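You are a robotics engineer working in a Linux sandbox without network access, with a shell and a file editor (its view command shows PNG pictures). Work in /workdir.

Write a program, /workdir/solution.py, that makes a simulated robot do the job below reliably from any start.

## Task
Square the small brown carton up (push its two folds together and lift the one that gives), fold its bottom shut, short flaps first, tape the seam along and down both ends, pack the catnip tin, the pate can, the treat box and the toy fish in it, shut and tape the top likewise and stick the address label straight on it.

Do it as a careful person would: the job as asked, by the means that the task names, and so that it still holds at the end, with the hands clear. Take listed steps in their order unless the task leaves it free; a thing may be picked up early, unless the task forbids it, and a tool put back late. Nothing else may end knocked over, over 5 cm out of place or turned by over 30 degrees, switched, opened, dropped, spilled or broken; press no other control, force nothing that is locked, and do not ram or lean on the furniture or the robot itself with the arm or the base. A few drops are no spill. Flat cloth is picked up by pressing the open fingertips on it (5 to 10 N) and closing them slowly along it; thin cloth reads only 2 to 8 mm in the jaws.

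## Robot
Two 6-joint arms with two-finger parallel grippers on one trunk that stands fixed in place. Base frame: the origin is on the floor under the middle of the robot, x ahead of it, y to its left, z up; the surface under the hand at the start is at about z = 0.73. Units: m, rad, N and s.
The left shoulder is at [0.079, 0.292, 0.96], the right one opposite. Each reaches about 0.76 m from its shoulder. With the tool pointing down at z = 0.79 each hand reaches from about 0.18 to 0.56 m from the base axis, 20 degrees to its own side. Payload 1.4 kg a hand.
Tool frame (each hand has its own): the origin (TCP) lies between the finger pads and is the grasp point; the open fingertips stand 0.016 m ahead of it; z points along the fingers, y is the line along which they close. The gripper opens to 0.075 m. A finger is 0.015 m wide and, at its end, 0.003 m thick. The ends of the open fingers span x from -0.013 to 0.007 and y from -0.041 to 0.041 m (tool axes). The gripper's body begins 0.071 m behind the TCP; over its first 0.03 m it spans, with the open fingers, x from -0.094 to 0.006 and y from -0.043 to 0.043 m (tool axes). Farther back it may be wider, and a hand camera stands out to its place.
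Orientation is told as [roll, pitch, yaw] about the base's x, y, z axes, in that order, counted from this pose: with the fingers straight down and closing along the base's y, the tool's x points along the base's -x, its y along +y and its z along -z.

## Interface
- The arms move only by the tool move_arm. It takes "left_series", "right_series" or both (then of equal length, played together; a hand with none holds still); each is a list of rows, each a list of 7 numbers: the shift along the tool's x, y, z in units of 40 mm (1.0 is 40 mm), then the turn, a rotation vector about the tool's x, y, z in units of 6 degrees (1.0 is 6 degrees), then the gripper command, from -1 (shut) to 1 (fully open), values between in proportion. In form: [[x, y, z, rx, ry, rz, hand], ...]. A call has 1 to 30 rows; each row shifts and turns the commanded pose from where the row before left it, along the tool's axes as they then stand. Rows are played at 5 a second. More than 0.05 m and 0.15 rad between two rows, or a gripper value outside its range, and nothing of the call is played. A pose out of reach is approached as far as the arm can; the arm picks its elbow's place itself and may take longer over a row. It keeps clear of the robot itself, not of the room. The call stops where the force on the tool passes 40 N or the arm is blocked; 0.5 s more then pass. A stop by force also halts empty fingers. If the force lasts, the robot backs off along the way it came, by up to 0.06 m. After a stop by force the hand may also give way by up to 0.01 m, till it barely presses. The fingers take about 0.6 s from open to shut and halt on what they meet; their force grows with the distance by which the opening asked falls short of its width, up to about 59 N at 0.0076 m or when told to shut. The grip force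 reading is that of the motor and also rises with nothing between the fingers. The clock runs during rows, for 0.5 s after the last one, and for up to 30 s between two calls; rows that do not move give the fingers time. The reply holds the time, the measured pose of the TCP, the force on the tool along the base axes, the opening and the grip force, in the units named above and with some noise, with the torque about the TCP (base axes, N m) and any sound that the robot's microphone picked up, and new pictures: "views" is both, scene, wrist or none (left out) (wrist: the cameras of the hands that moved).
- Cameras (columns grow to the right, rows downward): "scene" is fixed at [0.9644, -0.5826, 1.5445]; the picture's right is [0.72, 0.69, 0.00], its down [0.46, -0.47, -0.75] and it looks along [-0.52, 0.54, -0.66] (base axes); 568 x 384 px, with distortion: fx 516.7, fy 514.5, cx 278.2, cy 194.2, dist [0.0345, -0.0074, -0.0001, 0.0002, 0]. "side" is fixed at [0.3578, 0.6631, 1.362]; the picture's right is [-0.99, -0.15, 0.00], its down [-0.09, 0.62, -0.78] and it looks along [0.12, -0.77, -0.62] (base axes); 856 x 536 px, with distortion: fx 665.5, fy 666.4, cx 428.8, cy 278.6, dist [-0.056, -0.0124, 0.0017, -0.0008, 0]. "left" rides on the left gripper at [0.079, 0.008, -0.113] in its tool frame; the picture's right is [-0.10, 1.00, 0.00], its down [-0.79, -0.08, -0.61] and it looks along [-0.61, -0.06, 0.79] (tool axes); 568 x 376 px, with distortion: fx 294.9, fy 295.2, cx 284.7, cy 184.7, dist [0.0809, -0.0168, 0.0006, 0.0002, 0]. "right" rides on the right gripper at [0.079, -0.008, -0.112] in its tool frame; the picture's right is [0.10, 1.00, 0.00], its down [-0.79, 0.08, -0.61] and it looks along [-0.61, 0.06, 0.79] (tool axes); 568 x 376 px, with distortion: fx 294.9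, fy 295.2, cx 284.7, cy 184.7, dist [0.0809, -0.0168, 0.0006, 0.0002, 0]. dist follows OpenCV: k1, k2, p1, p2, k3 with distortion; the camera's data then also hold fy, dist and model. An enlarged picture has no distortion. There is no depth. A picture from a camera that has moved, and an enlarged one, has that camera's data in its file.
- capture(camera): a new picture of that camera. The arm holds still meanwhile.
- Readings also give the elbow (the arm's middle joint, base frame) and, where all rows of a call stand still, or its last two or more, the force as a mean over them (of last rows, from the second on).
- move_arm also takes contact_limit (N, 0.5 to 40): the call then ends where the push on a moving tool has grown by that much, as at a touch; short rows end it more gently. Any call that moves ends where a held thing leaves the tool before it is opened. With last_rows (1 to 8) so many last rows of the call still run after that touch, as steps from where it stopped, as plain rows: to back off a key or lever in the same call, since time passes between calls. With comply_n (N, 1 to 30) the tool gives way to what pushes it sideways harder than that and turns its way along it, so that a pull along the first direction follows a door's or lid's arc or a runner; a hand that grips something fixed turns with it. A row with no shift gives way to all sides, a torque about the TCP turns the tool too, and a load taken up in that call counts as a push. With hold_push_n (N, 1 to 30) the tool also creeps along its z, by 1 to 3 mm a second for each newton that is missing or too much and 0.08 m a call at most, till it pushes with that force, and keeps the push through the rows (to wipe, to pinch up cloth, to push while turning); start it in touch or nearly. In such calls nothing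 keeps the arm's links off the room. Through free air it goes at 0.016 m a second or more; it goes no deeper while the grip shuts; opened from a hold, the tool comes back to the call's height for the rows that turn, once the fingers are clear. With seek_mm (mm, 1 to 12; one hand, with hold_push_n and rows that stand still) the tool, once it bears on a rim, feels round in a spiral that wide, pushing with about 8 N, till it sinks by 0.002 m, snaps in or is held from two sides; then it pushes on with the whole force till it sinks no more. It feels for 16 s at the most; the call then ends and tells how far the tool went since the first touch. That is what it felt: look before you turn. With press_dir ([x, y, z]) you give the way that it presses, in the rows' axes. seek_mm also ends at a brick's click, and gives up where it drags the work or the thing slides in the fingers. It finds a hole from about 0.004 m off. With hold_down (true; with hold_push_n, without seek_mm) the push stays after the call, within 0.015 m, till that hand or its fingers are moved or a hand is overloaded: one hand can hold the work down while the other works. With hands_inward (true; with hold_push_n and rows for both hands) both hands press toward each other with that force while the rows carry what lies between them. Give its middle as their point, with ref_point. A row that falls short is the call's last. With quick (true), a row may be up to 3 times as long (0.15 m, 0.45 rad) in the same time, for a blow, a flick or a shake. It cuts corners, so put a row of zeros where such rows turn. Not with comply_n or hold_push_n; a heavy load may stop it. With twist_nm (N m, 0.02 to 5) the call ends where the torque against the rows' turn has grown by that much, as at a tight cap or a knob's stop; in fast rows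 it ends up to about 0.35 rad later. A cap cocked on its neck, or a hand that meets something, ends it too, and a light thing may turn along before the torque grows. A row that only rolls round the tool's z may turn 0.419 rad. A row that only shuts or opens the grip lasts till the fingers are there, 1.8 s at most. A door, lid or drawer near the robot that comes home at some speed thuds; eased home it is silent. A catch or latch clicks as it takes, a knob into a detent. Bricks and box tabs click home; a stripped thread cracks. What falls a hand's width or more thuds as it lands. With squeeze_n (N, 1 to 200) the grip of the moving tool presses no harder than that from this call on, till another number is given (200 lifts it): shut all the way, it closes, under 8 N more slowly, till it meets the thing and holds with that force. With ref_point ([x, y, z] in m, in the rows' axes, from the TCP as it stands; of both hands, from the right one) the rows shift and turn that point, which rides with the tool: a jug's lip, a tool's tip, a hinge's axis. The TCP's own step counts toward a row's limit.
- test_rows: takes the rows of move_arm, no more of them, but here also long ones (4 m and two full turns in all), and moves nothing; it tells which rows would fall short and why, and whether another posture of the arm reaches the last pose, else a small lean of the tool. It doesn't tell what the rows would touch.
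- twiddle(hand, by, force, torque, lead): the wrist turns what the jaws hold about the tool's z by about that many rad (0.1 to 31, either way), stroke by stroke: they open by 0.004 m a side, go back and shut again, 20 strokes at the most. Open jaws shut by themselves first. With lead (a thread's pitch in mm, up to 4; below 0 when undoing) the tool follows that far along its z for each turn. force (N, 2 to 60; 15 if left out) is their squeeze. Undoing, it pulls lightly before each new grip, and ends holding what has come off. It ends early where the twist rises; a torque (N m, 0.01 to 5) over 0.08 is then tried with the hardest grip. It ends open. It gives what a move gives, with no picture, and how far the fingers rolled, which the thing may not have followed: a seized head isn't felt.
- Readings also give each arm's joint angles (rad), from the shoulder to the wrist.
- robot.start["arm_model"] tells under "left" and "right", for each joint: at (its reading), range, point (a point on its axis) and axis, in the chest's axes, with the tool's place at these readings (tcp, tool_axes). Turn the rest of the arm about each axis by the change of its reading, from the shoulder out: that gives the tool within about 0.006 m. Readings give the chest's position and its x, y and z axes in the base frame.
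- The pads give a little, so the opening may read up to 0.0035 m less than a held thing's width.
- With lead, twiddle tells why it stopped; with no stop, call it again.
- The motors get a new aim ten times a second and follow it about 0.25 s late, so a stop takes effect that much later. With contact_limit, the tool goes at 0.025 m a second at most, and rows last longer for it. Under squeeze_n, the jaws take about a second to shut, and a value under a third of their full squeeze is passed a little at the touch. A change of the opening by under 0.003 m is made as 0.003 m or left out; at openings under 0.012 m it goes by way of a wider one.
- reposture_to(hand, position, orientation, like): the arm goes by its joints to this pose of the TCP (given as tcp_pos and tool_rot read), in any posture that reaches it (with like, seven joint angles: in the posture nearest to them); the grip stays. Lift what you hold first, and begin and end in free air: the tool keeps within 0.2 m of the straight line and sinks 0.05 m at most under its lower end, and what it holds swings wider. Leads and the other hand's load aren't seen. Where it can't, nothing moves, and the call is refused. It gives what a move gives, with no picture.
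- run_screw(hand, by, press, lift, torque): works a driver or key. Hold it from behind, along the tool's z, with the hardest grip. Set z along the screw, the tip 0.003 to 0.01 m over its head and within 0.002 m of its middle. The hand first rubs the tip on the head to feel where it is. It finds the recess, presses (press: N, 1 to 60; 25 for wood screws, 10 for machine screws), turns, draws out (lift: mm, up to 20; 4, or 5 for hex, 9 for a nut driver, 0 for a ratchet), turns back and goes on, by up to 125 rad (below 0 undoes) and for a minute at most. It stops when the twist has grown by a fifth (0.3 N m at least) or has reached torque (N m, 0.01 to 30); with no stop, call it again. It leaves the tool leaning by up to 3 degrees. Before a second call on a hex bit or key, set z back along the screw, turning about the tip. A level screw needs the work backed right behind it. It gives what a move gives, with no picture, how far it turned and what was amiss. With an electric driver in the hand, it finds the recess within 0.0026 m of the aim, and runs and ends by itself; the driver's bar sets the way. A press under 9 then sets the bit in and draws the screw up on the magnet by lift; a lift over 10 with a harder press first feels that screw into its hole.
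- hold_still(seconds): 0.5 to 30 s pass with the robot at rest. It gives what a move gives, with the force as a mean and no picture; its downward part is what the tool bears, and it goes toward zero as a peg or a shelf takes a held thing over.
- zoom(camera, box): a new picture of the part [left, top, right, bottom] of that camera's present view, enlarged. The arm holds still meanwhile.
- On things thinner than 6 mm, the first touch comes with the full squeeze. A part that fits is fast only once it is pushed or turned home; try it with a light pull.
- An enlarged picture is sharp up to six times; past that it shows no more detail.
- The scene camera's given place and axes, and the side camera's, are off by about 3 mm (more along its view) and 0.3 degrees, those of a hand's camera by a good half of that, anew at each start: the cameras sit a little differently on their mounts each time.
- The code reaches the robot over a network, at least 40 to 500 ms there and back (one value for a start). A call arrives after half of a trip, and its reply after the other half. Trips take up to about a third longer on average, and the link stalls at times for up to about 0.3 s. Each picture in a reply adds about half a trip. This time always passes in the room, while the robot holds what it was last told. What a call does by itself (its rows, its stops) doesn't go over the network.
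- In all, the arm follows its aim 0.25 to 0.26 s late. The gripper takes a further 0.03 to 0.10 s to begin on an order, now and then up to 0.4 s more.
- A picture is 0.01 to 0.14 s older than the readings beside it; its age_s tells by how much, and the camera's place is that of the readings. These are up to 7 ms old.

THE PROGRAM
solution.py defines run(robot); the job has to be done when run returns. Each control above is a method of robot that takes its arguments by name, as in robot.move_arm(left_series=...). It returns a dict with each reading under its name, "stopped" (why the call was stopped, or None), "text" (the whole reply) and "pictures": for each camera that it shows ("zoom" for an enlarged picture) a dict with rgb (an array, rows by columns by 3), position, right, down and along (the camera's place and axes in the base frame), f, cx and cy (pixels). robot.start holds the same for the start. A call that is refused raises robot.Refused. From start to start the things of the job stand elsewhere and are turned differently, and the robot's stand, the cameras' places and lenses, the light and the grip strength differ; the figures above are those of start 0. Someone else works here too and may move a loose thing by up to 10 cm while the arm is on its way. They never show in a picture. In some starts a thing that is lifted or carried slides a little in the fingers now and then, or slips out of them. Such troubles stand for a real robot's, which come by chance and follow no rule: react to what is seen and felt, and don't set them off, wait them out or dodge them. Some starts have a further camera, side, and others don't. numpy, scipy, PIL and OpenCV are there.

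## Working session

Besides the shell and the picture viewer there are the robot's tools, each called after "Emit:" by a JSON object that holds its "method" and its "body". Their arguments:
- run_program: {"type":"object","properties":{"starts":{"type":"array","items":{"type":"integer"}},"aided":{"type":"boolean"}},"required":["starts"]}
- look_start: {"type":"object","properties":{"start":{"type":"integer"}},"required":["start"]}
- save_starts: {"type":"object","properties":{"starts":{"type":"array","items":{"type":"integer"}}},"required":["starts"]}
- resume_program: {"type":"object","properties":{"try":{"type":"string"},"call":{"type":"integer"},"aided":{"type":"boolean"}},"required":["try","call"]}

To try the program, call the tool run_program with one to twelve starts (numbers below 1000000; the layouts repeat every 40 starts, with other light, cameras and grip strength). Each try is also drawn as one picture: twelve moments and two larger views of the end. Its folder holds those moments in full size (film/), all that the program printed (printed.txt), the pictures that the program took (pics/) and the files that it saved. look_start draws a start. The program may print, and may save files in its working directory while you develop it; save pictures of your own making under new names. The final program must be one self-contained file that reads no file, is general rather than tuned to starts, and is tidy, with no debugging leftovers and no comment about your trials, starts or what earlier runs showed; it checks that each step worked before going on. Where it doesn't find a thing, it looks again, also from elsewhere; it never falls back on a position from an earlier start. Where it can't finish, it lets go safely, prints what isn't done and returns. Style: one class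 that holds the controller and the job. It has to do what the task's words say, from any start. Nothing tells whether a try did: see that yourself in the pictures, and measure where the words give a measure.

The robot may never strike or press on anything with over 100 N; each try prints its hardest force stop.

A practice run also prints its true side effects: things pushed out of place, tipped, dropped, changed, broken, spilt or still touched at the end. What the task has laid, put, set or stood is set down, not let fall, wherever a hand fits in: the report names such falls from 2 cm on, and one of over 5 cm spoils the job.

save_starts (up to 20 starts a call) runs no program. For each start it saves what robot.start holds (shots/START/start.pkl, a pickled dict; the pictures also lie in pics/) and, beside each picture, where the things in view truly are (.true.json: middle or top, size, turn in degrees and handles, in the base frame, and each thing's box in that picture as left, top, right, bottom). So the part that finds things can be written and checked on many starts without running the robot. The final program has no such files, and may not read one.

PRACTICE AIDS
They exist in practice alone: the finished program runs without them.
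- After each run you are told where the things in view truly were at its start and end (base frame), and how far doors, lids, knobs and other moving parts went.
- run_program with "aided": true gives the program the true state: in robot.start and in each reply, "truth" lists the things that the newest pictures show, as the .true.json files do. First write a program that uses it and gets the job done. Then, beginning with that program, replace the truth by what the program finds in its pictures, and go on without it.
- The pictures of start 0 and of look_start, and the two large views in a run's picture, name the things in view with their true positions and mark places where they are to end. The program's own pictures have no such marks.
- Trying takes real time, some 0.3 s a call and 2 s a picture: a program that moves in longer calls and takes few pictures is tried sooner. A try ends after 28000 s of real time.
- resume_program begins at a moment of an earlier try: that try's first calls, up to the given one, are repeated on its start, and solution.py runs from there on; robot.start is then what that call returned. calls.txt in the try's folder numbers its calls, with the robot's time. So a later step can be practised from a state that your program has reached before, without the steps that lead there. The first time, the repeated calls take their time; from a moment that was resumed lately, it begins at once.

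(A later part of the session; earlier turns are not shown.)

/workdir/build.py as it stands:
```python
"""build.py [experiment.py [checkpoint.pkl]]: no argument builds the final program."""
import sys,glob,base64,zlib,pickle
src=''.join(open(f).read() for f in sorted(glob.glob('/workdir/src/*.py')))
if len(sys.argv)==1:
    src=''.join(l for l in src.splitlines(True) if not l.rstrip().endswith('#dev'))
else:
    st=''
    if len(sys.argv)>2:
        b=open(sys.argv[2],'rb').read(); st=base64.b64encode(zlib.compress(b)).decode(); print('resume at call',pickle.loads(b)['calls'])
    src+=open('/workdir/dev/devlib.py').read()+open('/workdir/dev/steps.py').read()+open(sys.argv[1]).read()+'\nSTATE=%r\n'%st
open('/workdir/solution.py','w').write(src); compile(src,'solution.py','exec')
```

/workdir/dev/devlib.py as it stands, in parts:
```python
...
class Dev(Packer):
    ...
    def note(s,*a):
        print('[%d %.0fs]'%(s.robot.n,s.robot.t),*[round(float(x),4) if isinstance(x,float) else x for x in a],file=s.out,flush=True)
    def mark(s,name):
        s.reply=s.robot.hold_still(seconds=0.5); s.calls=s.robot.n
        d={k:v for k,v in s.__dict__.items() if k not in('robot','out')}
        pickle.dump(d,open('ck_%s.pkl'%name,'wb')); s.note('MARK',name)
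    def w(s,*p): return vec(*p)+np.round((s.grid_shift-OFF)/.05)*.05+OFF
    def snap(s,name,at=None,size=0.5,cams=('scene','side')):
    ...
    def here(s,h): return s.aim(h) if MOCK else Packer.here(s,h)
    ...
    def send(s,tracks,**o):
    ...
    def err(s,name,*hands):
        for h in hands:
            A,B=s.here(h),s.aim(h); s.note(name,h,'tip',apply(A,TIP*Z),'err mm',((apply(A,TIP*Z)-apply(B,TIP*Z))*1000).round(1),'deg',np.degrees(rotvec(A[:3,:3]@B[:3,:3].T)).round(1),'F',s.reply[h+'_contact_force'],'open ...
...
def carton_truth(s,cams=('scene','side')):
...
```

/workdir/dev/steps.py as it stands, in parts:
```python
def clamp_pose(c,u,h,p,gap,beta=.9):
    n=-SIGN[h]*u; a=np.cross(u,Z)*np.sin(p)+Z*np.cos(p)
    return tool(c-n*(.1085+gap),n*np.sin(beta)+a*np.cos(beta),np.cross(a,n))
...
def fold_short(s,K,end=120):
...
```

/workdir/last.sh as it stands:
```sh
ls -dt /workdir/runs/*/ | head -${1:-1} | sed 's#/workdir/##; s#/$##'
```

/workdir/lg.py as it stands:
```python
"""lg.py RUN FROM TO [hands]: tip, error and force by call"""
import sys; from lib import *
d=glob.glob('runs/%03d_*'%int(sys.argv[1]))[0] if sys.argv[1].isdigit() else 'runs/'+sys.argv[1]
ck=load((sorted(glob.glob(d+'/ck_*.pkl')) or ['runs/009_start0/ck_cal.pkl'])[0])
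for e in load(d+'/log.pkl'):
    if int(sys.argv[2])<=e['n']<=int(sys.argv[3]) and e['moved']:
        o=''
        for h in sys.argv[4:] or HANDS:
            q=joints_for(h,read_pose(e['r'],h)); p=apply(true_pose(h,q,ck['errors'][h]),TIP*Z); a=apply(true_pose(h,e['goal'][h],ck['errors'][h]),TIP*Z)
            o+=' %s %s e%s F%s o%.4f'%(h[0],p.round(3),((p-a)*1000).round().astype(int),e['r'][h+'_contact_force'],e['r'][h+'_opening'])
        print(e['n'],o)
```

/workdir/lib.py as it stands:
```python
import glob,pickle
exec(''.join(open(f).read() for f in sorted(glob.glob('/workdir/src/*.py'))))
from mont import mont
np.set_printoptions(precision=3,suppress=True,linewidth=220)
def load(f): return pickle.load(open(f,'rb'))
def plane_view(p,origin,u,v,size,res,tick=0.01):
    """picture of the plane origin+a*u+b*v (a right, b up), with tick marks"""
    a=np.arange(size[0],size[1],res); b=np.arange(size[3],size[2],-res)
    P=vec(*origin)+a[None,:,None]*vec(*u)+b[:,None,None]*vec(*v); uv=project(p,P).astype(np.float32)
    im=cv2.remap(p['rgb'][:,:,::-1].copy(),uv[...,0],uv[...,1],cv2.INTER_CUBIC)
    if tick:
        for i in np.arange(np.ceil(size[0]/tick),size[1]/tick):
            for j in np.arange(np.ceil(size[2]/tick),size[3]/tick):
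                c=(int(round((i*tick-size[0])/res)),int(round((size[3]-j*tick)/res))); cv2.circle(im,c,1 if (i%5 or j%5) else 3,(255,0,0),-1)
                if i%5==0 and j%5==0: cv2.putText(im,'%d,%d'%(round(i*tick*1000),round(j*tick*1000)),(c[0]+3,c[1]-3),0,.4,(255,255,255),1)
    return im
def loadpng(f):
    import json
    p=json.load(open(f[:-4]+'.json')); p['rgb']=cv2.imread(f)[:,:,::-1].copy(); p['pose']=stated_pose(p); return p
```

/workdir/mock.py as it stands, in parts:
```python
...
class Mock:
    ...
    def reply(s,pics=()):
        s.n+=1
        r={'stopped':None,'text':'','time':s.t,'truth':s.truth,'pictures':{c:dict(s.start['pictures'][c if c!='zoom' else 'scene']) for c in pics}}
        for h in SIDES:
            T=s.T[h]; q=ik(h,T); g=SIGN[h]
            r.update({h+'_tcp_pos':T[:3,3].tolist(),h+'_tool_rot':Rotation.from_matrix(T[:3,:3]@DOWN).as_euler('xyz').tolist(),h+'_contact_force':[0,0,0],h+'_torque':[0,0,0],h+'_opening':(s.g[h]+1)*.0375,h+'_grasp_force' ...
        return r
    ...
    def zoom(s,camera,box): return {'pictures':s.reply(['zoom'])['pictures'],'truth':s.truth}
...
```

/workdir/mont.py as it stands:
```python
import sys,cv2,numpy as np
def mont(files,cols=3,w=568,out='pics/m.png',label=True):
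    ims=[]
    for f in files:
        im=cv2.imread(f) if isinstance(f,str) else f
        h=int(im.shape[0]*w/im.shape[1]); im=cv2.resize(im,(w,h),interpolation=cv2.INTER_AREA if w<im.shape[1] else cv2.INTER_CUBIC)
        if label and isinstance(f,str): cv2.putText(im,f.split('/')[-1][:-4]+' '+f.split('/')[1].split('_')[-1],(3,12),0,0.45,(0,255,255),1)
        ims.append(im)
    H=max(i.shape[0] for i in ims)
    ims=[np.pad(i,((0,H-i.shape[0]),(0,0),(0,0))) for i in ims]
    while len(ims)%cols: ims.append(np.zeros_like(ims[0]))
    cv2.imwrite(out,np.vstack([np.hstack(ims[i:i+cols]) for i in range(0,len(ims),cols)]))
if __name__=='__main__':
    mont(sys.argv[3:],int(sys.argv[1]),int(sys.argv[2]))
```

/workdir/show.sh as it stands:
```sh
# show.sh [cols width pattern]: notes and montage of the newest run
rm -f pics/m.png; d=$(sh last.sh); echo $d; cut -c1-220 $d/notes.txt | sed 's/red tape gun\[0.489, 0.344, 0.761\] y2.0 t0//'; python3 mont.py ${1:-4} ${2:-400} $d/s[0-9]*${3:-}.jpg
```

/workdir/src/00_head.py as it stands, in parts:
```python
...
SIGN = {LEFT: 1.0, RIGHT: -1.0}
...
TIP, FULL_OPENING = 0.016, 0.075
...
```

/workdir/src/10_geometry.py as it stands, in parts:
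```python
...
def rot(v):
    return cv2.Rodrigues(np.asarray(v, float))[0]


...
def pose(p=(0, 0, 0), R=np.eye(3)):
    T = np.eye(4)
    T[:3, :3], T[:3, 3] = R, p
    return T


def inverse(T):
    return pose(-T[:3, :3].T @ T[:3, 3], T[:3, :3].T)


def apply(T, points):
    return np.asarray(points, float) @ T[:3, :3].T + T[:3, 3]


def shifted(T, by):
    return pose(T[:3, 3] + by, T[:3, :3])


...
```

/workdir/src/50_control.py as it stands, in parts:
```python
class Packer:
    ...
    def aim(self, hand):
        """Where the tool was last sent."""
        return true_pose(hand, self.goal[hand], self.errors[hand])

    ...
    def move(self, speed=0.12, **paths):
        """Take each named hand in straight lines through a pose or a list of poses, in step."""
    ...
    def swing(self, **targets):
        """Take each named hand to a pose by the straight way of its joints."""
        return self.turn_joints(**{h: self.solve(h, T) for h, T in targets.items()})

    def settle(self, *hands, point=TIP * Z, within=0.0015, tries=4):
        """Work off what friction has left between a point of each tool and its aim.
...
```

Emit:
{"method": "resume_program", "body": {"try": "025_start0", "call": 152, "aided": true}}

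```text
start 0: the program ran to its end; ended at 302 s after 22 calls; force stops 0; side effects: kitten carton back is still touched; picture: runs/026_start0/film.png
truly, at the start (base frame, m): small brown carton middle [0.46, 0.14, 0.734], turned -90.0 degrees; catnip tin middle [0.368, -0.196, 0.75], turned 91.0 degrees; small brown carton inside top [0.415, 0.14, 0.81], turned -90.0 degrees; pate can middle [0.418, -0.288, 0.747], turned -147.0 degrees; treat box middle [0.448, -0.195, 0.748], turned -87.0 degrees; toy fish middle [0.657, -0.101, 0.743], turned -46.0 degrees; address label middle [0.59, -0.24, 0.807], turned -90.0 degrees; small brown carton left bottom flap middle [0.375, 0.17, 0.74], turned to 0.0 degrees (shut 90.0, open 0.0); small brown carton front bottom flap middle [0.371, 0.14, 0.734], turned to 0.0 degrees (shut 90.0, open 0.0); small brown carton left wall middle [0.46, 0.17, 0.74], turned to 2.0 degrees (shut 90.0, open 0.0); small brown carton back bottom flap middle [0.371, -0.01, 0.743], turned to 0.0 degrees (shut 90.0, open 0.0); small brown carton left top flap middle [0.545, 0.17, 0.74], turned to 0.0 degrees (shut 90.0, open 0.0); small brown carton front top flap middle [0.549, 0.14, 0.734], turned to 0.0 degrees (shut 90.0, open 0.0); small brown carton back wall middle [0.46, -0.01, 0.743], turned to 178.0 degrees (shut 90.0, open 0.0); small brown carton right bottom flap middle [0.375, -0.04, 0.736], turned to -0.0 degrees (shut 90.0, open 0.0); red tape gun middle [0.489, 0.344, 0.761], turned 2.0 degrees
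truly, at the end (base frame, m): small brown carton middle [0.416, 0.07, 0.737], turned -90.0 degrees; catnip tin middle [0.327, -0.403, 0.748], turned 91.0 degrees; small brown carton inside top [0.376, 0.07, 0.816], turned -90.0 degrees; pate can middle [0.32, -0.488, 0.745], turned -148.0 degrees; treat box middle [0.423, -0.421, 0.746], turned -87.0 degrees; toy fish middle [0.657, -0.101, 0.743], turned -46.0 degrees; address label middle [0.59, -0.24, 0.807], turned -90.0 degrees; small brown carton right wall middle [0.42, -0.042, 0.813], turned to 85.5 degrees (shut 90.0, open 0.0); small brown carton left wall middle [0.421, 0.171, 0.814], turned to 85.5 degrees (shut 90.0, open 0.0); small brown carton back wall middle [0.425, 0.059, 0.89], turned to 94.5 degrees (shut 90.0, open 0.0); small brown carton left top flap middle [0.505, 0.171, 0.808], turned to 0.0 degrees (shut 90.0, open 0.0); small brown carton right top flap middle [0.505, -0.042, 0.808], turned to 0.0 degrees (shut 90.0, open 0.0); small brown carton back top flap middle [0.514, 0.059, 0.884], turned to 0.2 degrees (shut 90.0, open 0.0); small brown carton right bottom flap middle [0.336, -0.042, 0.819], turned to 0.0 degrees (shut 90.0, open 0.0); small brown carton left bottom flap middle [0.336, 0.171, 0.819], turned to -0.0 degrees (shut 90.0, open 0.0); small brown carton back bottom flap middle [0.337, 0.059, 0.895], turned to 0.1 degrees (shut 90.0, open 0.0)
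truly, parts that move: small brown carton left bottom flap turns from 90 (shut) to 0 (open) degrees: 0 at the start, 0 to 0 on the way, -0 at the end; small brown carton front bottom flap turns from 90 (shut) to 0 (open) degrees: 0 at the start, 0 to 0.1 on the way, 0 at the end; small brown carton left wall turns from 90 (shut) to 0 (open) degrees: 2 at the start, 2 to 133.9 on the way, 85.5 at the end; small brown carton back bottom flap turns from 90 (shut) to 0 (open) degrees: 0 at the start, 0 to 0.1 on the way, 0.1 at the end; small brown carton left top flap turns from 90 (shut) to 0 (open) degrees: 0 at the start, 0 to 0 on the way, 0 at the end; small brown carton front top flap turns from 90 (shut) to 0 (open) degrees: 0 at the start, 0 to 0 on the way, 0 at the end; small brown carton back wall turns from 90 (shut) to 0 (open) degrees: 178 at the start, 46.1 to 178 on the way, 94.5 at the end; small brown carton right bottom flap turns from 90 (shut) to 0 (open) degrees: -0 at the start, -0 to -0 on the way, 0 at the end
```

```bash
cd /workdir && sh show.sh 3 480
```

```text
runs/026_start0
[162 289s] clamp left tip [0.415 0.15  0.828] err mm [-0.4 -0.5 -2.4] deg [0.1 0.8 0.9] F [-0.8, 4.5, 0.7] open 0.0497
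[162 289s] clamp right tip [ 0.417 -0.074  0.83 ] err mm [ 0.2 -1.4 -0.3] deg [ 0.2 -0.1 -0.5] F [-0.2, -6.0, 0.9] open 0.0499
[165 294s] SNAP mid [0.415, 0.07, 0.734] y-90.0 t0 bb=0 bt=0 bw=101 lb=-0 lt=0 lw=79 rb=0 rt=0 rw=79
[166 299s] set left tip [0.44  0.121 0.895] err mm [  6.8 -16.5  34.4] deg [-5.8 -2.   1.1] F [-0.1, 1.3, 8.8] open 0.0494
[166 299s] set right tip [ 0.44  -0.076  0.897] err mm [ 5.3  9.8 36.4] deg [ 6.8 -1.3 -1.3] F [-0.6, -4.6, 7.2] open 0.0497
[167 299s] SNAP set [0.416, 0.07, 0.736] y-90.0 t3 bb=0 bt=0 bw=106 lb=-0 lt=0 lw=74 rb=0 rt=0 rw=74
[170 300s] [[-0.     0.063  0.998  0.415]
 [ 1.    -0.     0.     0.06 ]
 [ 0.     0.998 -0.063  0.814]] 85.5
[171 302s] MARK up
[171 302s] Traceback (most recent call last):
  File "solution.py", line 620, in run
    try: experiment(s)
         ~~~~~~~~~~^^^
  File "solution.py", line 695, in experiment
    elif K[2,2]>-.9: raise Trouble('not up')
                     ^^^^^^^^^^^^^^^^^^^^^^^
<run_path>.Trouble: not up

[171 302s] end left tip [0.443 0.151 0.9  ] err mm [  9.4 -11.   39.5] deg [-6.6 -2.   2.2] F [-3.4, -2.9, 8.6] open 0.0492
[171 302s] end right tip [ 0.434 -0.111  0.863] err mm [-1.1  0.1  2.1] deg [ 0.   0.2 -0.2] F [-2.8, 1.5, 0.2] open 0.0499
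[174 302s] SNAP end [0.416, 0.07, 0.737] y-90.0 t4 bb=0 bt=0 bw=94 lb=-0 lt=0 lw=86 rb=0 rt=0 rw=86
```

View /workdir/pics/m.png

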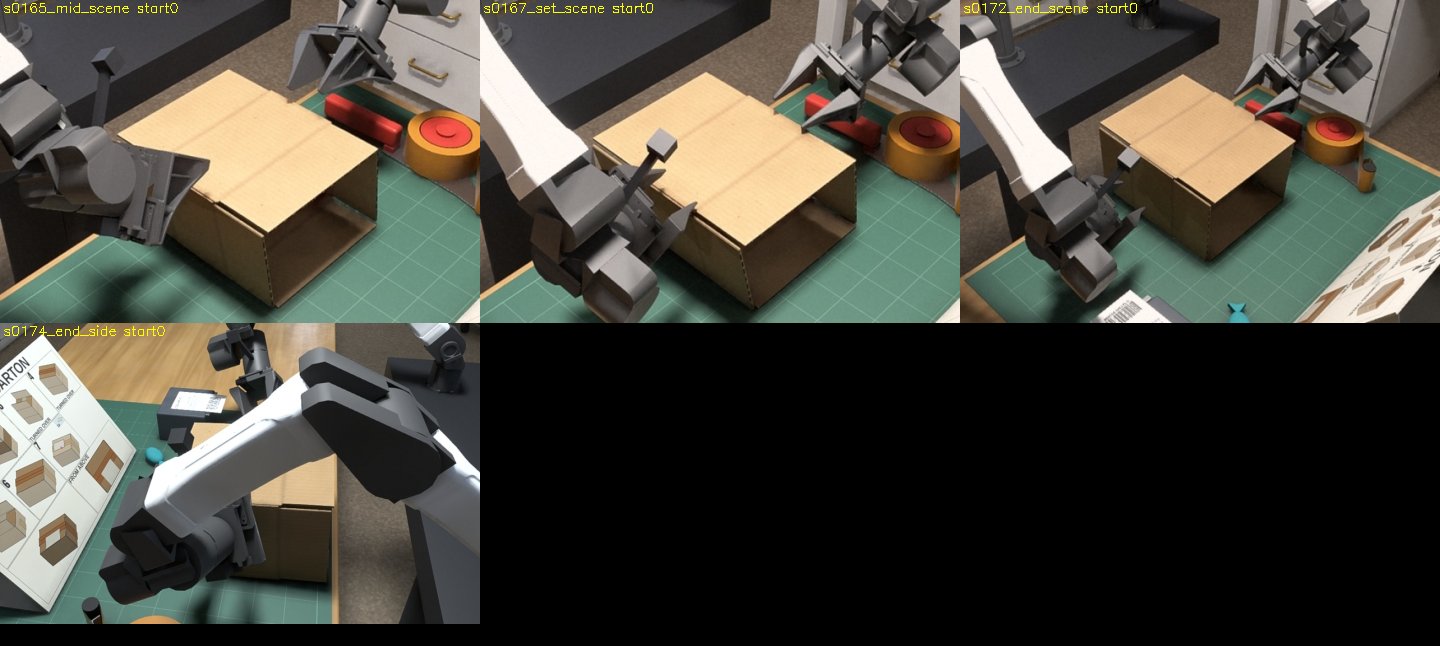

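```bash
cd /workdir && python3 lg.py 26 160 164; cat > dev/e13.py <<'EOF'
def experiment(s):
    s.watch=('',); D=np.radians; s.push={h:None for h in HANDS}
    K,th=s.carton_truth()
    if MOCK: K=pose(s.w(.422,.044,.81),K[:3,:3])
    u=Y; c=K[:3,3]; s.opening={h:.05 for h in HANDS}
    G={h:clamp_pose(c+.02*Z,u,h,D(115),.003) for h in HANDS}
    s.swing(**{h:shifted(G[h],SIGN[h]*u*.05+.04*Z) for h in HANDS}); s.move(**{h:shifted(G[h],SIGN[h]*u*.012) for h in HANDS}); s.settle(*HANDS)
    s.move(.03,**G); s.push={h:(-SIGN[h]*u*5,TIP*Z) for h in HANDS}; s.send({h:[s.goal[h]]*2 for h in HANDS})
    for z,a in ((0,0),(.015,0),(.04,0),(.08,0),(.08,15),(.08,30),(.08,45)):
        M=pose(c+z*Z,rot(u*D(a)))@pose(-c); s.move(.06,**{h:M@G[h] for h in HANDS}); s.snap('z%d_%d'%(z*1000,a),c+.05*Z,.55,('scene',)); s.err('',*HANDS)
EOF
python3 build.py dev/e13.py runs/025_start0/ck_squared.pkl && python3 mock.py
```

```text
160  l [0.415 0.162 0.829] e[-1 -1 -2] F[-0.1, 0.2, 1.5] o0.0497 r [ 0.414 -0.082  0.83 ] e[-3  3 -1] F[-0.4, -0.6, 2.5] o0.0499
161  l [0.414 0.15  0.828] e[-1  0 -3] F[0.0, 2.2, 2.3] o0.0497 r [ 0.417 -0.073  0.83 ] e[ 0 -1  0] F[-1.0, -2.1, 3.1] o0.0499
162  l [0.414 0.148 0.828] e[-2 -2 -3] F[-0.8, 4.5, 0.7] o0.0497 r [ 0.416 -0.072  0.831] e[-1  1  0] F[-0.2, -6.0, 0.9] o0.0499
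163  l [0.422 0.132 0.918] e[ -7 -12   7] F[-2.5, 0.1, 0.1] o0.0497 r [ 0.423 -0.067  0.921] e[-7 13  9] F[-2.8, -0.1, 0.1] o0.0499
resume at call 152
  near: call 156 {'left handle': 8}
mock ok 21 calls 19 s
```

Emit:
{"method": "resume_program", "body": {"try": "025_start0", "call": 152, "aided": true}}

```text
start 0: the program ran to its end; ended at 300 s after 25 calls; force stops 0; side effects: none; picture: runs/027_start0/film.png
truly, at the start (base frame, m): small brown carton middle [0.46, 0.14, 0.734], turned -90.0 degrees; catnip tin middle [0.368, -0.196, 0.75], turned 91.0 degrees; small brown carton inside top [0.415, 0.14, 0.81], turned -90.0 degrees; pate can middle [0.418, -0.288, 0.747], turned -147.0 degrees; treat box middle [0.448, -0.195, 0.748], turned -87.0 degrees; toy fish middle [0.657, -0.101, 0.743], turned -46.0 degrees; address label middle [0.59, -0.24, 0.807], turned -90.0 degrees; small brown carton left bottom flap middle [0.375, 0.17, 0.74], turned to 0.0 degrees (shut 90.0, open 0.0); small brown carton front bottom flap middle [0.371, 0.14, 0.734], turned to 0.0 degrees (shut 90.0, open 0.0); small brown carton left wall middle [0.46, 0.17, 0.74], turned to 2.0 degrees (shut 90.0, open 0.0); small brown carton back bottom flap middle [0.371, -0.01, 0.743], turned to 0.0 degrees (shut 90.0, open 0.0); small brown carton left top flap middle [0.545, 0.17, 0.74], turned to 0.0 degrees (shut 90.0, open 0.0); small brown carton front top flap middle [0.549, 0.14, 0.734], turned to 0.0 degrees (shut 90.0, open 0.0); small brown carton back wall middle [0.46, -0.01, 0.743], turned to 178.0 degrees (shut 90.0, open 0.0); small brown carton right bottom flap middle [0.375, -0.04, 0.736], turned to -0.0 degrees (shut 90.0,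 open 0.0); red tape gun middle [0.489, 0.344, 0.761], turned 2.0 degrees
truly, at the end (base frame, m): small brown carton middle [0.411, 0.07, 0.734], turned -91.0 degrees; catnip tin middle [0.327, -0.403, 0.748], turned 91.0 degrees; pate can middle [0.32, -0.488, 0.745], turned -148.0 degrees; treat box middle [0.423, -0.421, 0.746], turned -87.0 degrees; toy fish middle [0.657, -0.101, 0.743], turned -46.0 degrees; address label middle [0.59, -0.24, 0.807], turned -90.0 degrees; small brown carton left wall middle [0.413, 0.164, 0.81], turned to 80.5 degrees (shut 90.0, open 0.0); small brown carton back wall middle [0.411, 0.045, 0.885], turned to 99.5 degrees (shut 90.0, open 0.0); small brown carton right wall middle [0.409, -0.049, 0.809], turned to 80.5 degrees (shut 90.0, open 0.0); small brown carton left top flap middle [0.498, 0.163, 0.81], turned to 0.0 degrees (shut 90.0, open 0.0); small brown carton right top flap middle [0.494, -0.05, 0.809], turned to 0.0 degrees (shut 90.0, open 0.0); small brown carton back top flap middle [0.5, 0.044, 0.885], turned to 0.3 degrees (shut 90.0, open 0.0); small brown carton left bottom flap middle [0.328, 0.166, 0.81], turned to -0.0 degrees (shut 90.0, open 0.0); small brown carton back bottom flap middle [0.322, 0.047, 0.885], turned to 0.0 degrees (shut 90.0, open 0.0); small brown carton right bottom flap middle [0.324, -0.048, 0.809], turned to 0.0 degrees (shut 90.0, open 0.0); small brown carton front top flap middle [0.5, 0.069, 0.734], turned to 0.8 degrees (shut 90.0, open 0.0)
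truly, parts that move: small brown carton left bottom flap turns from 90 (shut) to 0 (open) degrees: 0 at the start, 0 to 0 on the way, -0 at the end; small brown carton front bottom flap turns from 90 (shut) to 0 (open) degrees: 0 at the start, 0 to 0 on the way, 0 at the end; small brown carton left wall turns from 90 (shut) to 0 (open) degrees: 2 at the start, 2 to 90.7 on the way, 80.5 at the end; small brown carton back bottom flap turns from 90 (shut) to 0 (open) degrees: 0 at the start, 0 to 0 on the way, 0 at the end; small brown carton left top flap turns from 90 (shut) to 0 (open) degrees: 0 at the start, 0 to 0 on the way, 0 at the end; small brown carton front top flap turns from 90 (shut) to 0 (open) degrees: 0 at the start, 0 to 0.8 on the way, 0.8 at the end; small brown carton back wall turns from 90 (shut) to 0 (open) degrees: 178 at the start, 89.3 to 178 on the way, 99.5 at the end; small brown carton right bottom flap turns from 90 (shut) to 0 (open) degrees: -0 at the start, -0 to -0 on the way, 0 at the end
```

```bash
cd /workdir && sh show.sh 4 400 | cut -c1-150
```

```text
runs/027_start0
[165 290s] SNAP z0_0 [0.424, 0.045, 0.734] y-89.0 t0 bb=0 bt=0 bw=91 fb=0 lb=-0 lt=-0 lw=89 rb=0 rt=0 rw=89
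[165 290s]  left tip [0.416 0.15  0.831] err mm [-0.2 -0.2  0.4] deg [-0.1 -0.2  0.9] F [0.1, 6.3, 1.4] open 0.0497
[165 290s]  right tip [ 0.419 -0.074  0.838] err mm [ 3.  -1.1  7.6] deg [ 0.6 -1.6 -0.5] F [-0.9, -7.3, 0.3] open 0.0499
[167 291s] SNAP z15_0 [0.42, 0.044, 0.744] y-89.0 t1 bb=0 bt=0 bw=90 fb=0 lb=-0 lt=-0 lw=90 rb=0 rt=0 rw=90
[167 291s]  left tip [0.416 0.15  0.844] err mm [-0.6 -0.6 -1.4] deg [-0.1  0.8  1. ] F [1.7, 4.4, -2.5] open 0.0497
[167 291s]  right tip [ 0.419 -0.074  0.849] err mm [ 2.7 -1.5  3.7] deg [ 0.2 -0.5 -0.6] F [1.5, -5.1, -2.1] open 0.0499
[169 292s] SNAP z40_0 [0.42, 0.044, 0.769] y-90.0 t2 bb=0 bt=0 bw=89 fb=0 lb=-0 lt=-0 lw=91 rb=0 rt=0 rw=91
[169 292s]  left tip [0.416 0.15  0.87 ] err mm [ 0.1 -0.4 -0.9] deg [-0.1  0.8  1. ] F [1.1, 6.1, -4.1] open 0.0497
[169 292s]  right tip [ 0.418 -0.073  0.873] err mm [ 2.2 -1.   2.2] deg [ 0.2 -0.1 -0.7] F [2.0, -6.0, -2.7] open 0.0499
[171 294s] SNAP z80_0 [0.419, 0.043, 0.807] y-91.0 t2 bb=0 bt=0 bw=89 lb=-0 lt=-0 lw=91 rb=0 rt=0 rw=91
[171 294s]  left tip [0.417 0.15  0.908] err mm [ 0.6 -0.4 -2.9] deg [-0.1  0.8  1.1] F [-0.7, 4.3, -2.8] open 0.0497
[171 294s]  right tip [ 0.417 -0.073  0.913] err mm [ 0.7 -0.8  2.2] deg [ 0.2 -0.3 -0.6] F [0.5, -5.9, -2.7] open 0.0499
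[173 296s] SNAP z80_15 [0.411, 0.07, 0.734] y-91.0 t0 bb=0 bt=0 bw=99 ft=1 lb=-0 lt=0 lw=81 rb=0 rt=0 rw=81
[173 296s]  left tip [0.416 0.142 0.911] err mm [-5.3 -8.9  1.6] deg [-0.5 -0.2 -1.7] F [-0.3, 0.3, -1.7] open 0.0497
[173 296s]  right tip [ 0.413 -0.061  0.919] err mm [-8.5 11.   9.2] deg [ 1.7 -1.3  2.9] F [-0.3, 0.5, -1.4] open 0.0499
[175 298s] SNAP z80_30 [0.411, 0.07, 0.734] y-91.0 t0 bb=0 bt=0 bw=100 ft=1 lb=-0 lt=0 lw=80 rb=0 rt=0 rw=80
[175 298s]  left tip [0.42  0.14  0.913] err mm [ -6.2 -10.6   5.3] deg [-1.5 -0.7 -2.3] F [-1.6, -0.5, 0.3] open 0.0497
[175 298s]  right tip [ 0.419 -0.059  0.918] err mm [-6.9 13.7 10.4] deg [ 1.8 -1.6  2.6] F [-3.7, 0.3, 0.6] open 0.0499
[177 299s] SNAP z80_45 [0.411, 0.07, 0.734] y-91.0 t0 bb=0 bt=0 bw=100 ft=1 lb=-0 lt=0 lw=80 rb=0 rt=0 rw=80
[177 299s]  left tip [0.423 0.139 0.91 ] err mm [ -6.9 -11.3   5.3] deg [-2.1 -0.6 -1.9] F [-2.0, 0.1, 0.3] open 0.0497
[177 299s]  right tip [ 0.425 -0.059  0.915] err mm [-5.3 13.4 10.1] deg [ 1.9 -1.5  2.3] F [-3.0, 0.5, -0.3] open 0.0499
```

View /workdir/pics/m.png

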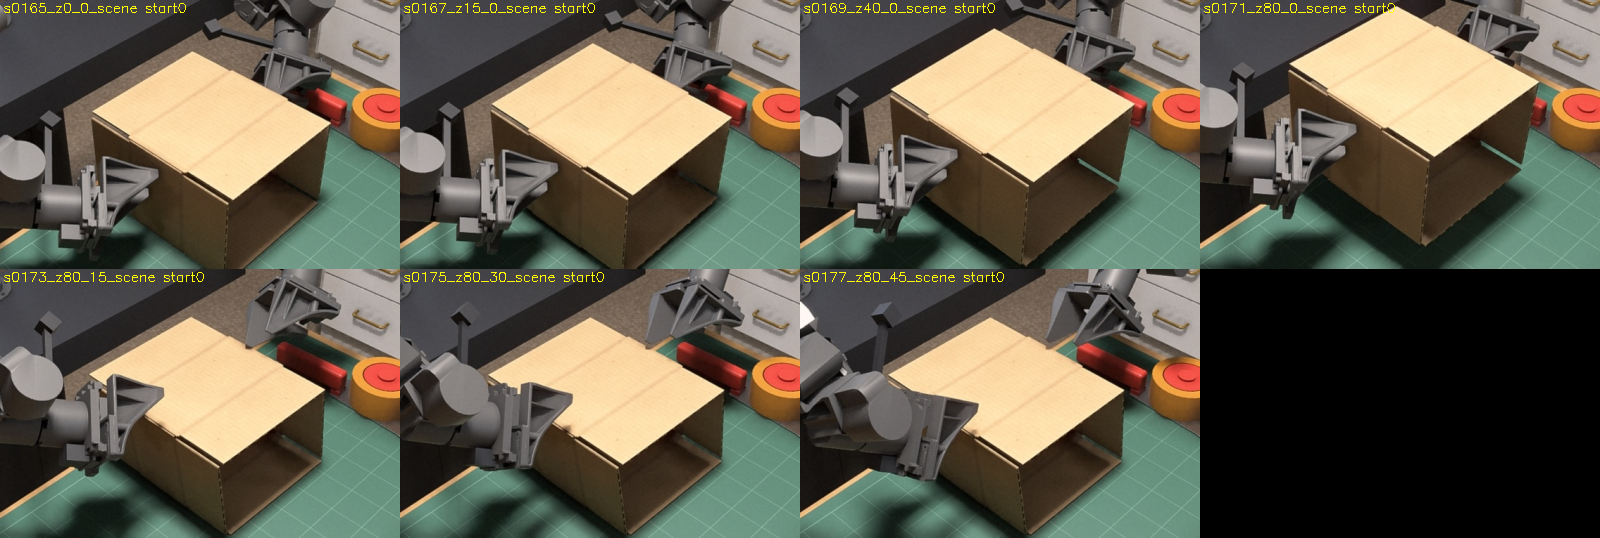

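```bash
cd /workdir && python3 - <<'EOF'
p='/workdir/dev/e13.py'; t=open(p).read()
t=t.replace("u*5,TIP","u*10,TIP")
t=t[:t.index("    for z,a in")]+'''    for z,a in ((.08,0),(.08,3),(.08,6),(.08,10),(.085,25),(.085,45),(.085,70),(.08,90),(.05,90)):
        M=pose(c+z*Z,rot(u*D(a)))@pose(-c); s.move(.06,**{h:M@G[h] for h in HANDS}); K,th=s.carton_truth(('scene',))
        s.note(z,a,((K[:3,3]-c)*1000).round(),np.degrees(np.arctan2(-K[2,2],K[0,2])).round(1),np.degrees(th),*[s.reply[h+'_contact_force'][1] for h in HANDS])
        if K[2,3]<c[2]+.02 and not MOCK: return
    s.push={h:None for h in HANDS}; s.move(.05,**{h:shifted(s.aim(h),SIGN[h]*u*.025) for h in HANDS})
    K,th=s.carton_truth(); s.note(K[:3],np.degrees(th)); s.mark('up')
    if MOCK: K=pose(s.w(.42,.03,.859),K[:3,:3])
    fold_short(s,K,135); s.mark('short')
'''
open(p,'w').write(t)
EOF
python3 build.py dev/e13.py runs/025_start0/ck_squared.pkl && python3 mock.py
```

```text
resume at call 152
  near: call 156 {'left handle': 8}
mock ok 42 calls 52 s
```

Emit:
{"method": "resume_program", "body": {"try": "025_start0", "call": 152, "aided": true}}

```text
start 0: the program ran to its end; ended at 296 s after 20 calls; force stops 0; side effects: none; picture: runs/028_start0/film.png
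truly, at the start (base frame, m): small brown carton middle [0.46, 0.14, 0.734], turned -90.0 degrees; catnip tin middle [0.368, -0.196, 0.75], turned 91.0 degrees; small brown carton inside top [0.415, 0.14, 0.81], turned -90.0 degrees; pate can middle [0.418, -0.288, 0.747], turned -147.0 degrees; treat box middle [0.448, -0.195, 0.748], turned -87.0 degrees; toy fish middle [0.657, -0.101, 0.743], turned -46.0 degrees; address label middle [0.59, -0.24, 0.807], turned -90.0 degrees; small brown carton left bottom flap middle [0.375, 0.17, 0.74], turned to 0.0 degrees (shut 90.0, open 0.0); small brown carton front bottom flap middle [0.371, 0.14, 0.734], turned to 0.0 degrees (shut 90.0, open 0.0); small brown carton left wall middle [0.46, 0.17, 0.74], turned to 2.0 degrees (shut 90.0, open 0.0); small brown carton back bottom flap middle [0.371, -0.01, 0.743], turned to 0.0 degrees (shut 90.0, open 0.0); small brown carton left top flap middle [0.545, 0.17, 0.74], turned to 0.0 degrees (shut 90.0, open 0.0); small brown carton front top flap middle [0.549, 0.14, 0.734], turned to 0.0 degrees (shut 90.0, open 0.0); small brown carton back wall middle [0.46, -0.01, 0.743], turned to 178.0 degrees (shut 90.0, open 0.0); small brown carton right bottom flap middle [0.375, -0.04, 0.736], turned to -0.0 degrees (shut 90.0, open 0.0); red tape gun middle [0.489, 0.344, 0.761], turned 2.0 degrees
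truly, at the end (base frame, m): small brown carton middle [0.408, 0.079, 0.734], turned -96.0 degrees; catnip tin middle [0.327, -0.403, 0.748], turned 91.0 degrees; pate can middle [0.32, -0.488, 0.745], turned -148.0 degrees; treat box middle [0.423, -0.421, 0.746], turned -87.0 degrees; toy fish middle [0.657, -0.101, 0.743], turned -46.0 degrees; address label middle [0.59, -0.24, 0.807], turned -90.0 degrees; small brown carton back wall middle [0.405, 0.048, 0.884], turned to 102.0 degrees (shut 90.0, open 0.0); small brown carton left wall middle [0.417, 0.169, 0.809], turned to 78.0 degrees (shut 90.0, open 0.0); small brown carton right wall middle [0.396, -0.043, 0.809], turned to 78.0 degrees (shut 90.0, open 0.0); small brown carton back bottom flap middle [0.317, 0.056, 0.884], turned to 0.1 degrees (shut 90.0, open 0.0); small brown carton back top flap middle [0.493, 0.039, 0.884], turned to 0.1 degrees (shut 90.0, open 0.0); small brown carton left bottom flap middle [0.332, 0.178, 0.809], turned to -0.0 degrees (shut 90.0, open 0.0); small brown carton right top flap middle [0.481, -0.051, 0.808], turned to 0.0 degrees (shut 90.0, open 0.0); small brown carton left top flap middle [0.502, 0.161, 0.809], turned to 0.0 degrees (shut 90.0, open 0.0); small brown carton right bottom flap middle [0.312, -0.035, 0.808], turned to 0.0 degrees (shut 90.0, open 0.0); small brown carton front bottom flap middle [0.32, 0.087, 0.734], turned to 0.0 degrees (shut 90.0, open 0.0)
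truly, parts that move: small brown carton left bottom flap turns from 90 (shut) to 0 (open) degrees: 0 at the start, 0 to 0 on the way, -0 at the end; small brown carton front bottom flap turns from 90 (shut) to 0 (open) degrees: 0 at the start, 0 to 0 on the way, 0 at the end; small brown carton left wall turns from 90 (shut) to 0 (open) degrees: 2 at the start, 2 to 89.4 on the way, 78 at the end; small brown carton back bottom flap turns from 90 (shut) to 0 (open) degrees: 0 at the start, 0 to 0.1 on the way, 0.1 at the end; small brown carton left top flap turns from 90 (shut) to 0 (open) degrees: 0 at the start, 0 to 0 on the way, 0 at the end; small brown carton front top flap turns from 90 (shut) to 0 (open) degrees: 0 at the start, 0 to 0 on the way, 0 at the end; small brown carton back wall turns from 90 (shut) to 0 (open) degrees: 178 at the start, 90.6 to 178 on the way, 102 at the end; small brown carton right bottom flap turns from 90 (shut) to 0 (open) degrees: -0 at the start, -0 to -0 on the way, 0 at the end
```

```bash
cd /workdir && sh show.sh 4 400 | cut -c1-150
```

```text
runs/028_start0
[164 291s] 0.08 0 [ 3. -0. 82.] -0.9 86.9 8.7 -9.2
[166 292s] 0.08 3 [-5.  3. 45.] 2.8 63.4 2.7 -2.4
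[168 293s] 0.08 6 [-9. 10. 42.] -0.0 65.9 1.6 -1.5
[170 294s] 0.08 10 [-9. 11. 42.] 0.1 67.0 -0.6 -0.9
[172 296s] 0.085 25 [-16.  20.  -2.] -0.0 78.0 -0.1 0.7[ WARN:0@0.018] global loadsave.cpp:275 findDecoder imread_('runs/028_start0/s[0-9]*.jpg'): can't open/read file: check file path/integrity
Traceback (most recent call last):
  File "/workdir/mont.py", line 14, in <module>
    mont(sys.argv[3:],int(sys.argv[1]),int(sys.argv[2]))
    ~~~~^^^^^^^^^^^^^^^^^^^^^^^^^^^^^^^^^^^^^^^^^^^^^^^^
  File "/workdir/mont.py", line 6, in mont
    h=int(im.shape[0]*w/im.shape[1]); im=cv2.resize(im,(w,h),interpolation=cv2.INTER_AREA if w<im.shape[1] else cv2.INTER_CUBIC)
          ^^^^^^^^
AttributeError: 'NoneType' object has no attribute 'shape'
```

View /workdir/pics/m.png

```text
The path /workdir/pics/m.png does not exist. Please provide a valid path.
```

```bash
cd /workdir && python3 lg.py 28 162 169; python3 - <<'EOF'
from lib import *
L={e['n']:e for e in load('runs/028_start0/log.pkl')}
for h in HANDS: print(h,(L[165]['cmd'][h]-L[163]['cmd'][h])[:3,3],L[163]['drift'][h],L[165]['drift'][h])
print(L[165]['r']['text'][-420:])
EOF
sed -i 's/for z,a in ((.08,0),(.08,3),(.08,6),(.08,10),/for z,a in ((.02,0),(.02,3),(.02,0),(.04,0),(.04,6),(.05,0),(.08,0),(.0801,0),(.0802,0),(.0803,0),(.08,10),/; s/c\[2\]+.02 and/c[2]+.01 and/' dev/e13.py; python3 build.py dev/e13.py runs/025_start0/ck_squared.pkl
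```

```text
162  l [0.411 0.146 0.828] e[-5 -5 -3] F[-0.3, 10.7, 0.8] o0.0497 r [ 0.413 -0.072  0.826] e[-4  0 -4] F[0.9, -10.3, 0.5] o0.0499
163  l [0.415 0.146 0.909] e[-1 -4 -2] F[0.0, 8.7, -4.5] o0.0497 r [ 0.414 -0.071  0.915] e[-2  1  4] F[0.9, -9.2, -2.2] o0.0499
165  l [0.411 0.142 0.91 ] e[-6 -8 -1] F[1.0, 2.7, -4.4] o0.0497 r [ 0.411 -0.065  0.916] e[-7  7  5] F[-0.8, -2.4, -2.4] o0.0499
167  l [0.404 0.131 0.919] e[-15 -19   8] F[0.6, 1.6, -1.5] o0.0494 r [ 0.4   -0.053  0.923] e[-18  20  13] F[0.4, -1.5, -2.0] o0.0499
169  l [0.406 0.131 0.919] e[-14 -19   9] F[-0.3, -0.6, -1.9] o0.0494 r [ 0.402 -0.052  0.925] e[-18  21  14] F[0.4, -0.9, -2.0] o0.0499
left [ 0.002 -0.    -0.   ] [-1.    -1.    -0.867  1.     1.    -1.   ] [-1.    -1.    -1.     1.     1.     0.543]
right [0.004 0.001 0.007] [ 0.685 -1.     0.718  1.    -0.705  0.85 ] [ 0.212 -1.    -1.     1.     0.767  1.   ]
-2.4]
right_torque: [-0.06, -0.08, 0.04]
right_opening: 0.0499
right_grasp_force: 0.0
right_joint angles: [0.209, 0.421, 0.0, 2.494, -0.916, 0.815, 1.702]
right_elbow: [0.1849, -0.273, 1.2011]
left joints allow a turn about the tool's z of: [3.491, -0.524]
right joints allow a turn about the tool's z of: [0.349, -3.84]
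chest position: [0.0001, 0.0, 0.96]
chest axes: [[1.0, 0.0, 0.0], [0.0, 1.0, 0.0], [0.0, 0.0, 1.0]]
resume at call 152
```

Emit:
{"method": "resume_program", "body": {"try": "025_start0", "call": 152, "aided": true}}

```text
start 0: the program ran to its end; ended at 303 s after 34 calls; force stops 0; side effects: none; picture: runs/029_start0/film.png
truly, at the start (base frame, m): small brown carton middle [0.46, 0.14, 0.734], turned -90.0 degrees; catnip tin middle [0.368, -0.196, 0.75], turned 91.0 degrees; small brown carton inside top [0.415, 0.14, 0.81], turned -90.0 degrees; pate can middle [0.418, -0.288, 0.747], turned -147.0 degrees; treat box middle [0.448, -0.195, 0.748], turned -87.0 degrees; toy fish middle [0.657, -0.101, 0.743], turned -46.0 degrees; address label middle [0.59, -0.24, 0.807], turned -90.0 degrees; small brown carton left bottom flap middle [0.375, 0.17, 0.74], turned to 0.0 degrees (shut 90.0, open 0.0); small brown carton front bottom flap middle [0.371, 0.14, 0.734], turned to 0.0 degrees (shut 90.0, open 0.0); small brown carton left wall middle [0.46, 0.17, 0.74], turned to 2.0 degrees (shut 90.0, open 0.0); small brown carton back bottom flap middle [0.371, -0.01, 0.743], turned to 0.0 degrees (shut 90.0, open 0.0); small brown carton left top flap middle [0.545, 0.17, 0.74], turned to 0.0 degrees (shut 90.0, open 0.0); small brown carton front top flap middle [0.549, 0.14, 0.734], turned to 0.0 degrees (shut 90.0, open 0.0); small brown carton back wall middle [0.46, -0.01, 0.743], turned to 178.0 degrees (shut 90.0, open 0.0); small brown carton right bottom flap middle [0.375, -0.04, 0.736], turned to -0.0 degrees (shut 90.0, open 0.0); red tape gun middle [0.489, 0.344, 0.761], turned 2.0 degrees
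truly, at the end (base frame, m): small brown carton middle [0.401, 0.081, 0.734], turned -95.0 degrees; catnip tin middle [0.327, -0.403, 0.748], turned 91.0 degrees; pate can middle [0.32, -0.488, 0.745], turned -148.0 degrees; treat box middle [0.423, -0.421, 0.746], turned -87.0 degrees; toy fish middle [0.657, -0.101, 0.743], turned -46.0 degrees; address label middle [0.59, -0.24, 0.807], turned -90.0 degrees; small brown carton back wall middle [0.399, 0.05, 0.884], turned to 102.0 degrees (shut 90.0, open 0.0); small brown carton left wall middle [0.409, 0.172, 0.809], turned to 78.0 degrees (shut 90.0, open 0.0); small brown carton right wall middle [0.391, -0.041, 0.809], turned to 78.0 degrees (shut 90.0, open 0.0); small brown carton back top flap middle [0.487, 0.043, 0.884], turned to 0.2 degrees (shut 90.0, open 0.0); small brown carton back bottom flap middle [0.31, 0.058, 0.884], turned to 0.1 degrees (shut 90.0, open 0.0); small brown carton right top flap middle [0.476, -0.048, 0.809], turned to 0.0 degrees (shut 90.0, open 0.0); small brown carton left bottom flap middle [0.324, 0.179, 0.809], turned to -0.0 degrees (shut 90.0, open 0.0); small brown carton left top flap middle [0.494, 0.165, 0.809], turned to 0.0 degrees (shut 90.0, open 0.0); small brown carton right bottom flap middle [0.306, -0.034, 0.809], turned to 0.0 degrees (shut 90.0, open 0.0); small brown carton front bottom flap middle [0.313, 0.088, 0.734], turned to 0.9 degrees (shut 90.0, open 0.0)
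truly, parts that move: small brown carton left bottom flap turns from 90 (shut) to 0 (open) degrees: 0 at the start, 0 to 0 on the way, -0 at the end; small brown carton front bottom flap turns from 90 (shut) to 0 (open) degrees: 0 at the start, 0 to 1.1 on the way, 0.9 at the end; small brown carton left wall turns from 90 (shut) to 0 (open) degrees: 2 at the start, 2 to 89.1 on the way, 78 at the end; small brown carton back bottom flap turns from 90 (shut) to 0 (open) degrees: 0 at the start, 0 to 0.1 on the way, 0.1 at the end; small brown carton left top flap turns from 90 (shut) to 0 (open) degrees: 0 at the start, 0 to 0 on the way, 0 at the end; small brown carton front top flap turns from 90 (shut) to 0 (open) degrees: 0 at the start, 0 to 0 on the way, 0 at the end; small brown carton back wall turns from 90 (shut) to 0 (open) degrees: 178 at the start, 90.9 to 178 on the way, 102 at the end; small brown carton right bottom flap turns from 90 (shut) to 0 (open) degrees: -0 at the start, -0 to -0 on the way, 0 at the end
```

```bash
cd /workdir && cut -c1-150 $(sh last.sh)/notes.txt
```

```text
[164 290s] 0.02 0 [ 3. -0. 22.] -0.1 88.2 10.8 -9.9
[166 291s] 0.02 3 [ 2.  0. 13.] 2.2 83.6 10.5 -11.2
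[168 292s] 0.02 0 [ 1.  1. 13.] -0.1 81.6 9.8 -9.9
[170 293s] 0.04 0 [ 4.  3. 35.] -1.9 78.6 8.6 -9.0
[172 295s] 0.04 6 [ 2.  4. 31.] 0.0 69.8 8.3 -8.9
[174 296s] 0.05 0 [-3.  4. 36.] -2.1 68.0 7.0 -7.2
[176 297s] 0.08 0 [-6.  4. 62.] -2.3 66.7 5.3 -6.5
[178 298s] 0.0801 0 [-6.  4. 61.] -2.3 66.8 5.7 -6.1
[180 299s] 0.0802 0 [-6.  4. 61.] -2.3 66.8 5.6 -5.0
[182 300s] 0.0803 0 [-6.  4. 61.] -2.3 66.8 5.9 -6.5
[184 301s] 0.08 10 [-15.  10.  42.] -0.1 67.1 0.2 -1.2
[186 303s] 0.085 25 [-22.  22.  -2.] 0.0 78.0 0.1 0.7
```

```bash
cd /workdir; python3 - <<'EOF'
p='/workdir/dev/e13.py'; t=open(p).read()
t=t[:t.index("    for z,a in")]+'''    for i,(z,a) in enumerate(((0,0),(.03,0),(.0301,0),(.0302,0),(.0303,0),(.03,1),(.03,2),(.03,3),(.03,4),(.03,5),(.04,5),(.03,5))):
        M=pose(c+z*Z,rot(u*D(a)))@pose(-c); s.move(.06,**{h:M@G[h] for h in HANDS}); K,th=s.carton_truth(('scene',)); o=[]
        for h in HANDS:
            W=K@pose((SIGN[h]*.10675,0,0),rot((np.pi/2-th)*Z)); o.append((apply(inverse(W)@s.here(h),[(0,.0265,TIP),(0,-.0265,TIP)])*1000).round().astype(int).ravel())
        s.note(z,a,*o,np.degrees(th),*[s.reply[h+'_contact_force'][1] for h in HANDS])
        if i in (1,8):
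            for h in HANDS: cv2.imwrite('s%04d_%s.jpg'%(i,h),s.robot.zoom(camera=h,box=[160,90,410,255])['pictures']['zoom']['rgb'][:,:,::-1])
'''
open(p,'w').write(t)
EOF
python3 build.py dev/e13.py runs/025_start0/ck_squared.pkl && python3 mock.py
```

```text
resume at call 152
  near: call 156 {'left handle': 8}
mock ok 34 calls 20 s
```

Emit:
{"method": "resume_program", "body": {"try": "025_start0", "call": 152, "aided": true}}

```text
start 0: the program ran to its end; ended at 300 s after 38 calls; force stops 0; side effects: kitten carton right is still touched; kitten carton left is still touched; picture: runs/030_start0/film.png
truly, at the start (base frame, m): small brown carton middle [0.46, 0.14, 0.734], turned -90.0 degrees; catnip tin middle [0.368, -0.196, 0.75], turned 91.0 degrees; small brown carton inside top [0.415, 0.14, 0.81], turned -90.0 degrees; pate can middle [0.418, -0.288, 0.747], turned -147.0 degrees; treat box middle [0.448, -0.195, 0.748], turned -87.0 degrees; toy fish middle [0.657, -0.101, 0.743], turned -46.0 degrees; address label middle [0.59, -0.24, 0.807], turned -90.0 degrees; small brown carton left bottom flap middle [0.375, 0.17, 0.74], turned to 0.0 degrees (shut 90.0, open 0.0); small brown carton front bottom flap middle [0.371, 0.14, 0.734], turned to 0.0 degrees (shut 90.0, open 0.0); small brown carton left wall middle [0.46, 0.17, 0.74], turned to 2.0 degrees (shut 90.0, open 0.0); small brown carton back bottom flap middle [0.371, -0.01, 0.743], turned to 0.0 degrees (shut 90.0, open 0.0); small brown carton left top flap middle [0.545, 0.17, 0.74], turned to 0.0 degrees (shut 90.0, open 0.0); small brown carton front top flap middle [0.549, 0.14, 0.734], turned to 0.0 degrees (shut 90.0, open 0.0); small brown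 carton back wall middle [0.46, -0.01, 0.743], turned to 178.0 degrees (shut 90.0, open 0.0); small brown carton right bottom flap middle [0.375, -0.04, 0.736], turned to -0.0 degrees (shut 90.0, open 0.0); red tape gun middle [0.489, 0.344, 0.761], turned 2.0 degrees
truly, at the end (base frame, m): small brown carton middle [0.422, 0.05, 0.757], turned -87.0 degrees; catnip tin middle [0.327, -0.403, 0.748], turned 91.0 degrees; pate can middle [0.32, -0.488, 0.745], turned -148.0 degrees; treat box middle [0.423, -0.421, 0.746], turned -87.0 degrees; toy fish middle [0.657, -0.101, 0.743], turned -46.0 degrees; address label middle [0.59, -0.24, 0.807], turned -90.0 degrees; small brown carton right wall middle [0.428, -0.058, 0.858], turned to 73.5 degrees (shut 90.0, open 0.0); small brown carton left wall middle [0.417, 0.15, 0.811], turned to 73.5 degrees (shut 90.0, open 0.0); small brown carton right bottom flap middle [0.343, -0.063, 0.857], turned to 0.0 degrees (shut 90.0, open 0.0); small brown carton left bottom flap middle [0.332, 0.145, 0.811], turned to -0.0 degrees (shut 90.0, open 0.0); small brown carton right top flap middle [0.513, -0.054, 0.857], turned to 0.0 degrees (shut 90.0, open 0.0); small brown carton left top flap middle [0.502, 0.154, 0.811], turned to -0.0 degrees (shut 90.0, open 0.0); small brown carton back wall middle [0.423, 0.042, 0.911], turned to 106.5 degrees (shut 90.0, open 0.0); small brown carton back bottom flap middle [0.334, 0.037, 0.911], turned to 0.0 degrees (shut 90.0, open 0.0); small brown carton back top flap middle [0.512, 0.046, 0.911], turned to 0.1 degrees (shut 90.0, open 0.0); small brown carton front bottom flap middle [0.334, 0.045, 0.757], turned to 0.0 degrees (shut 90.0, open 0.0)
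truly, parts that move: small brown carton left bottom flap turns from 90 (shut) to 0 (open) degrees: 0 at the start, 0 to 0 on the way, -0 at the end; small brown carton front bottom flap turns from 90 (shut) to 0 (open) degrees: 0 at the start, 0 to 0 on the way, 0 at the end; small brown carton left wall turns from 90 (shut) to 0 (open) degrees: 2 at the start, 2 to 90.4 on the way, 73.5 at the end; small brown carton back bottom flap turns from 90 (shut) to 0 (open) degrees: 0 at the start, 0 to 0 on the way, 0 at the end; small brown carton left top flap turns from 90 (shut) to 0 (open) degrees: 0 at the start, 0 to 0 on the way, -0 at the end; small brown carton front top flap turns from 90 (shut) to 0 (open) degrees: 0 at the start, 0 to 0 on the way, 0 at the end; small brown carton back wall turns from 90 (shut) to 0 (open) degrees: 178 at the start, 89.6 to 178 on the way, 106.5 at the end; small brown carton right bottom flap turns from 90 (shut) to 0 (open) degrees: -0 at the start, -0 to -0 on the way, 0 at the end
```

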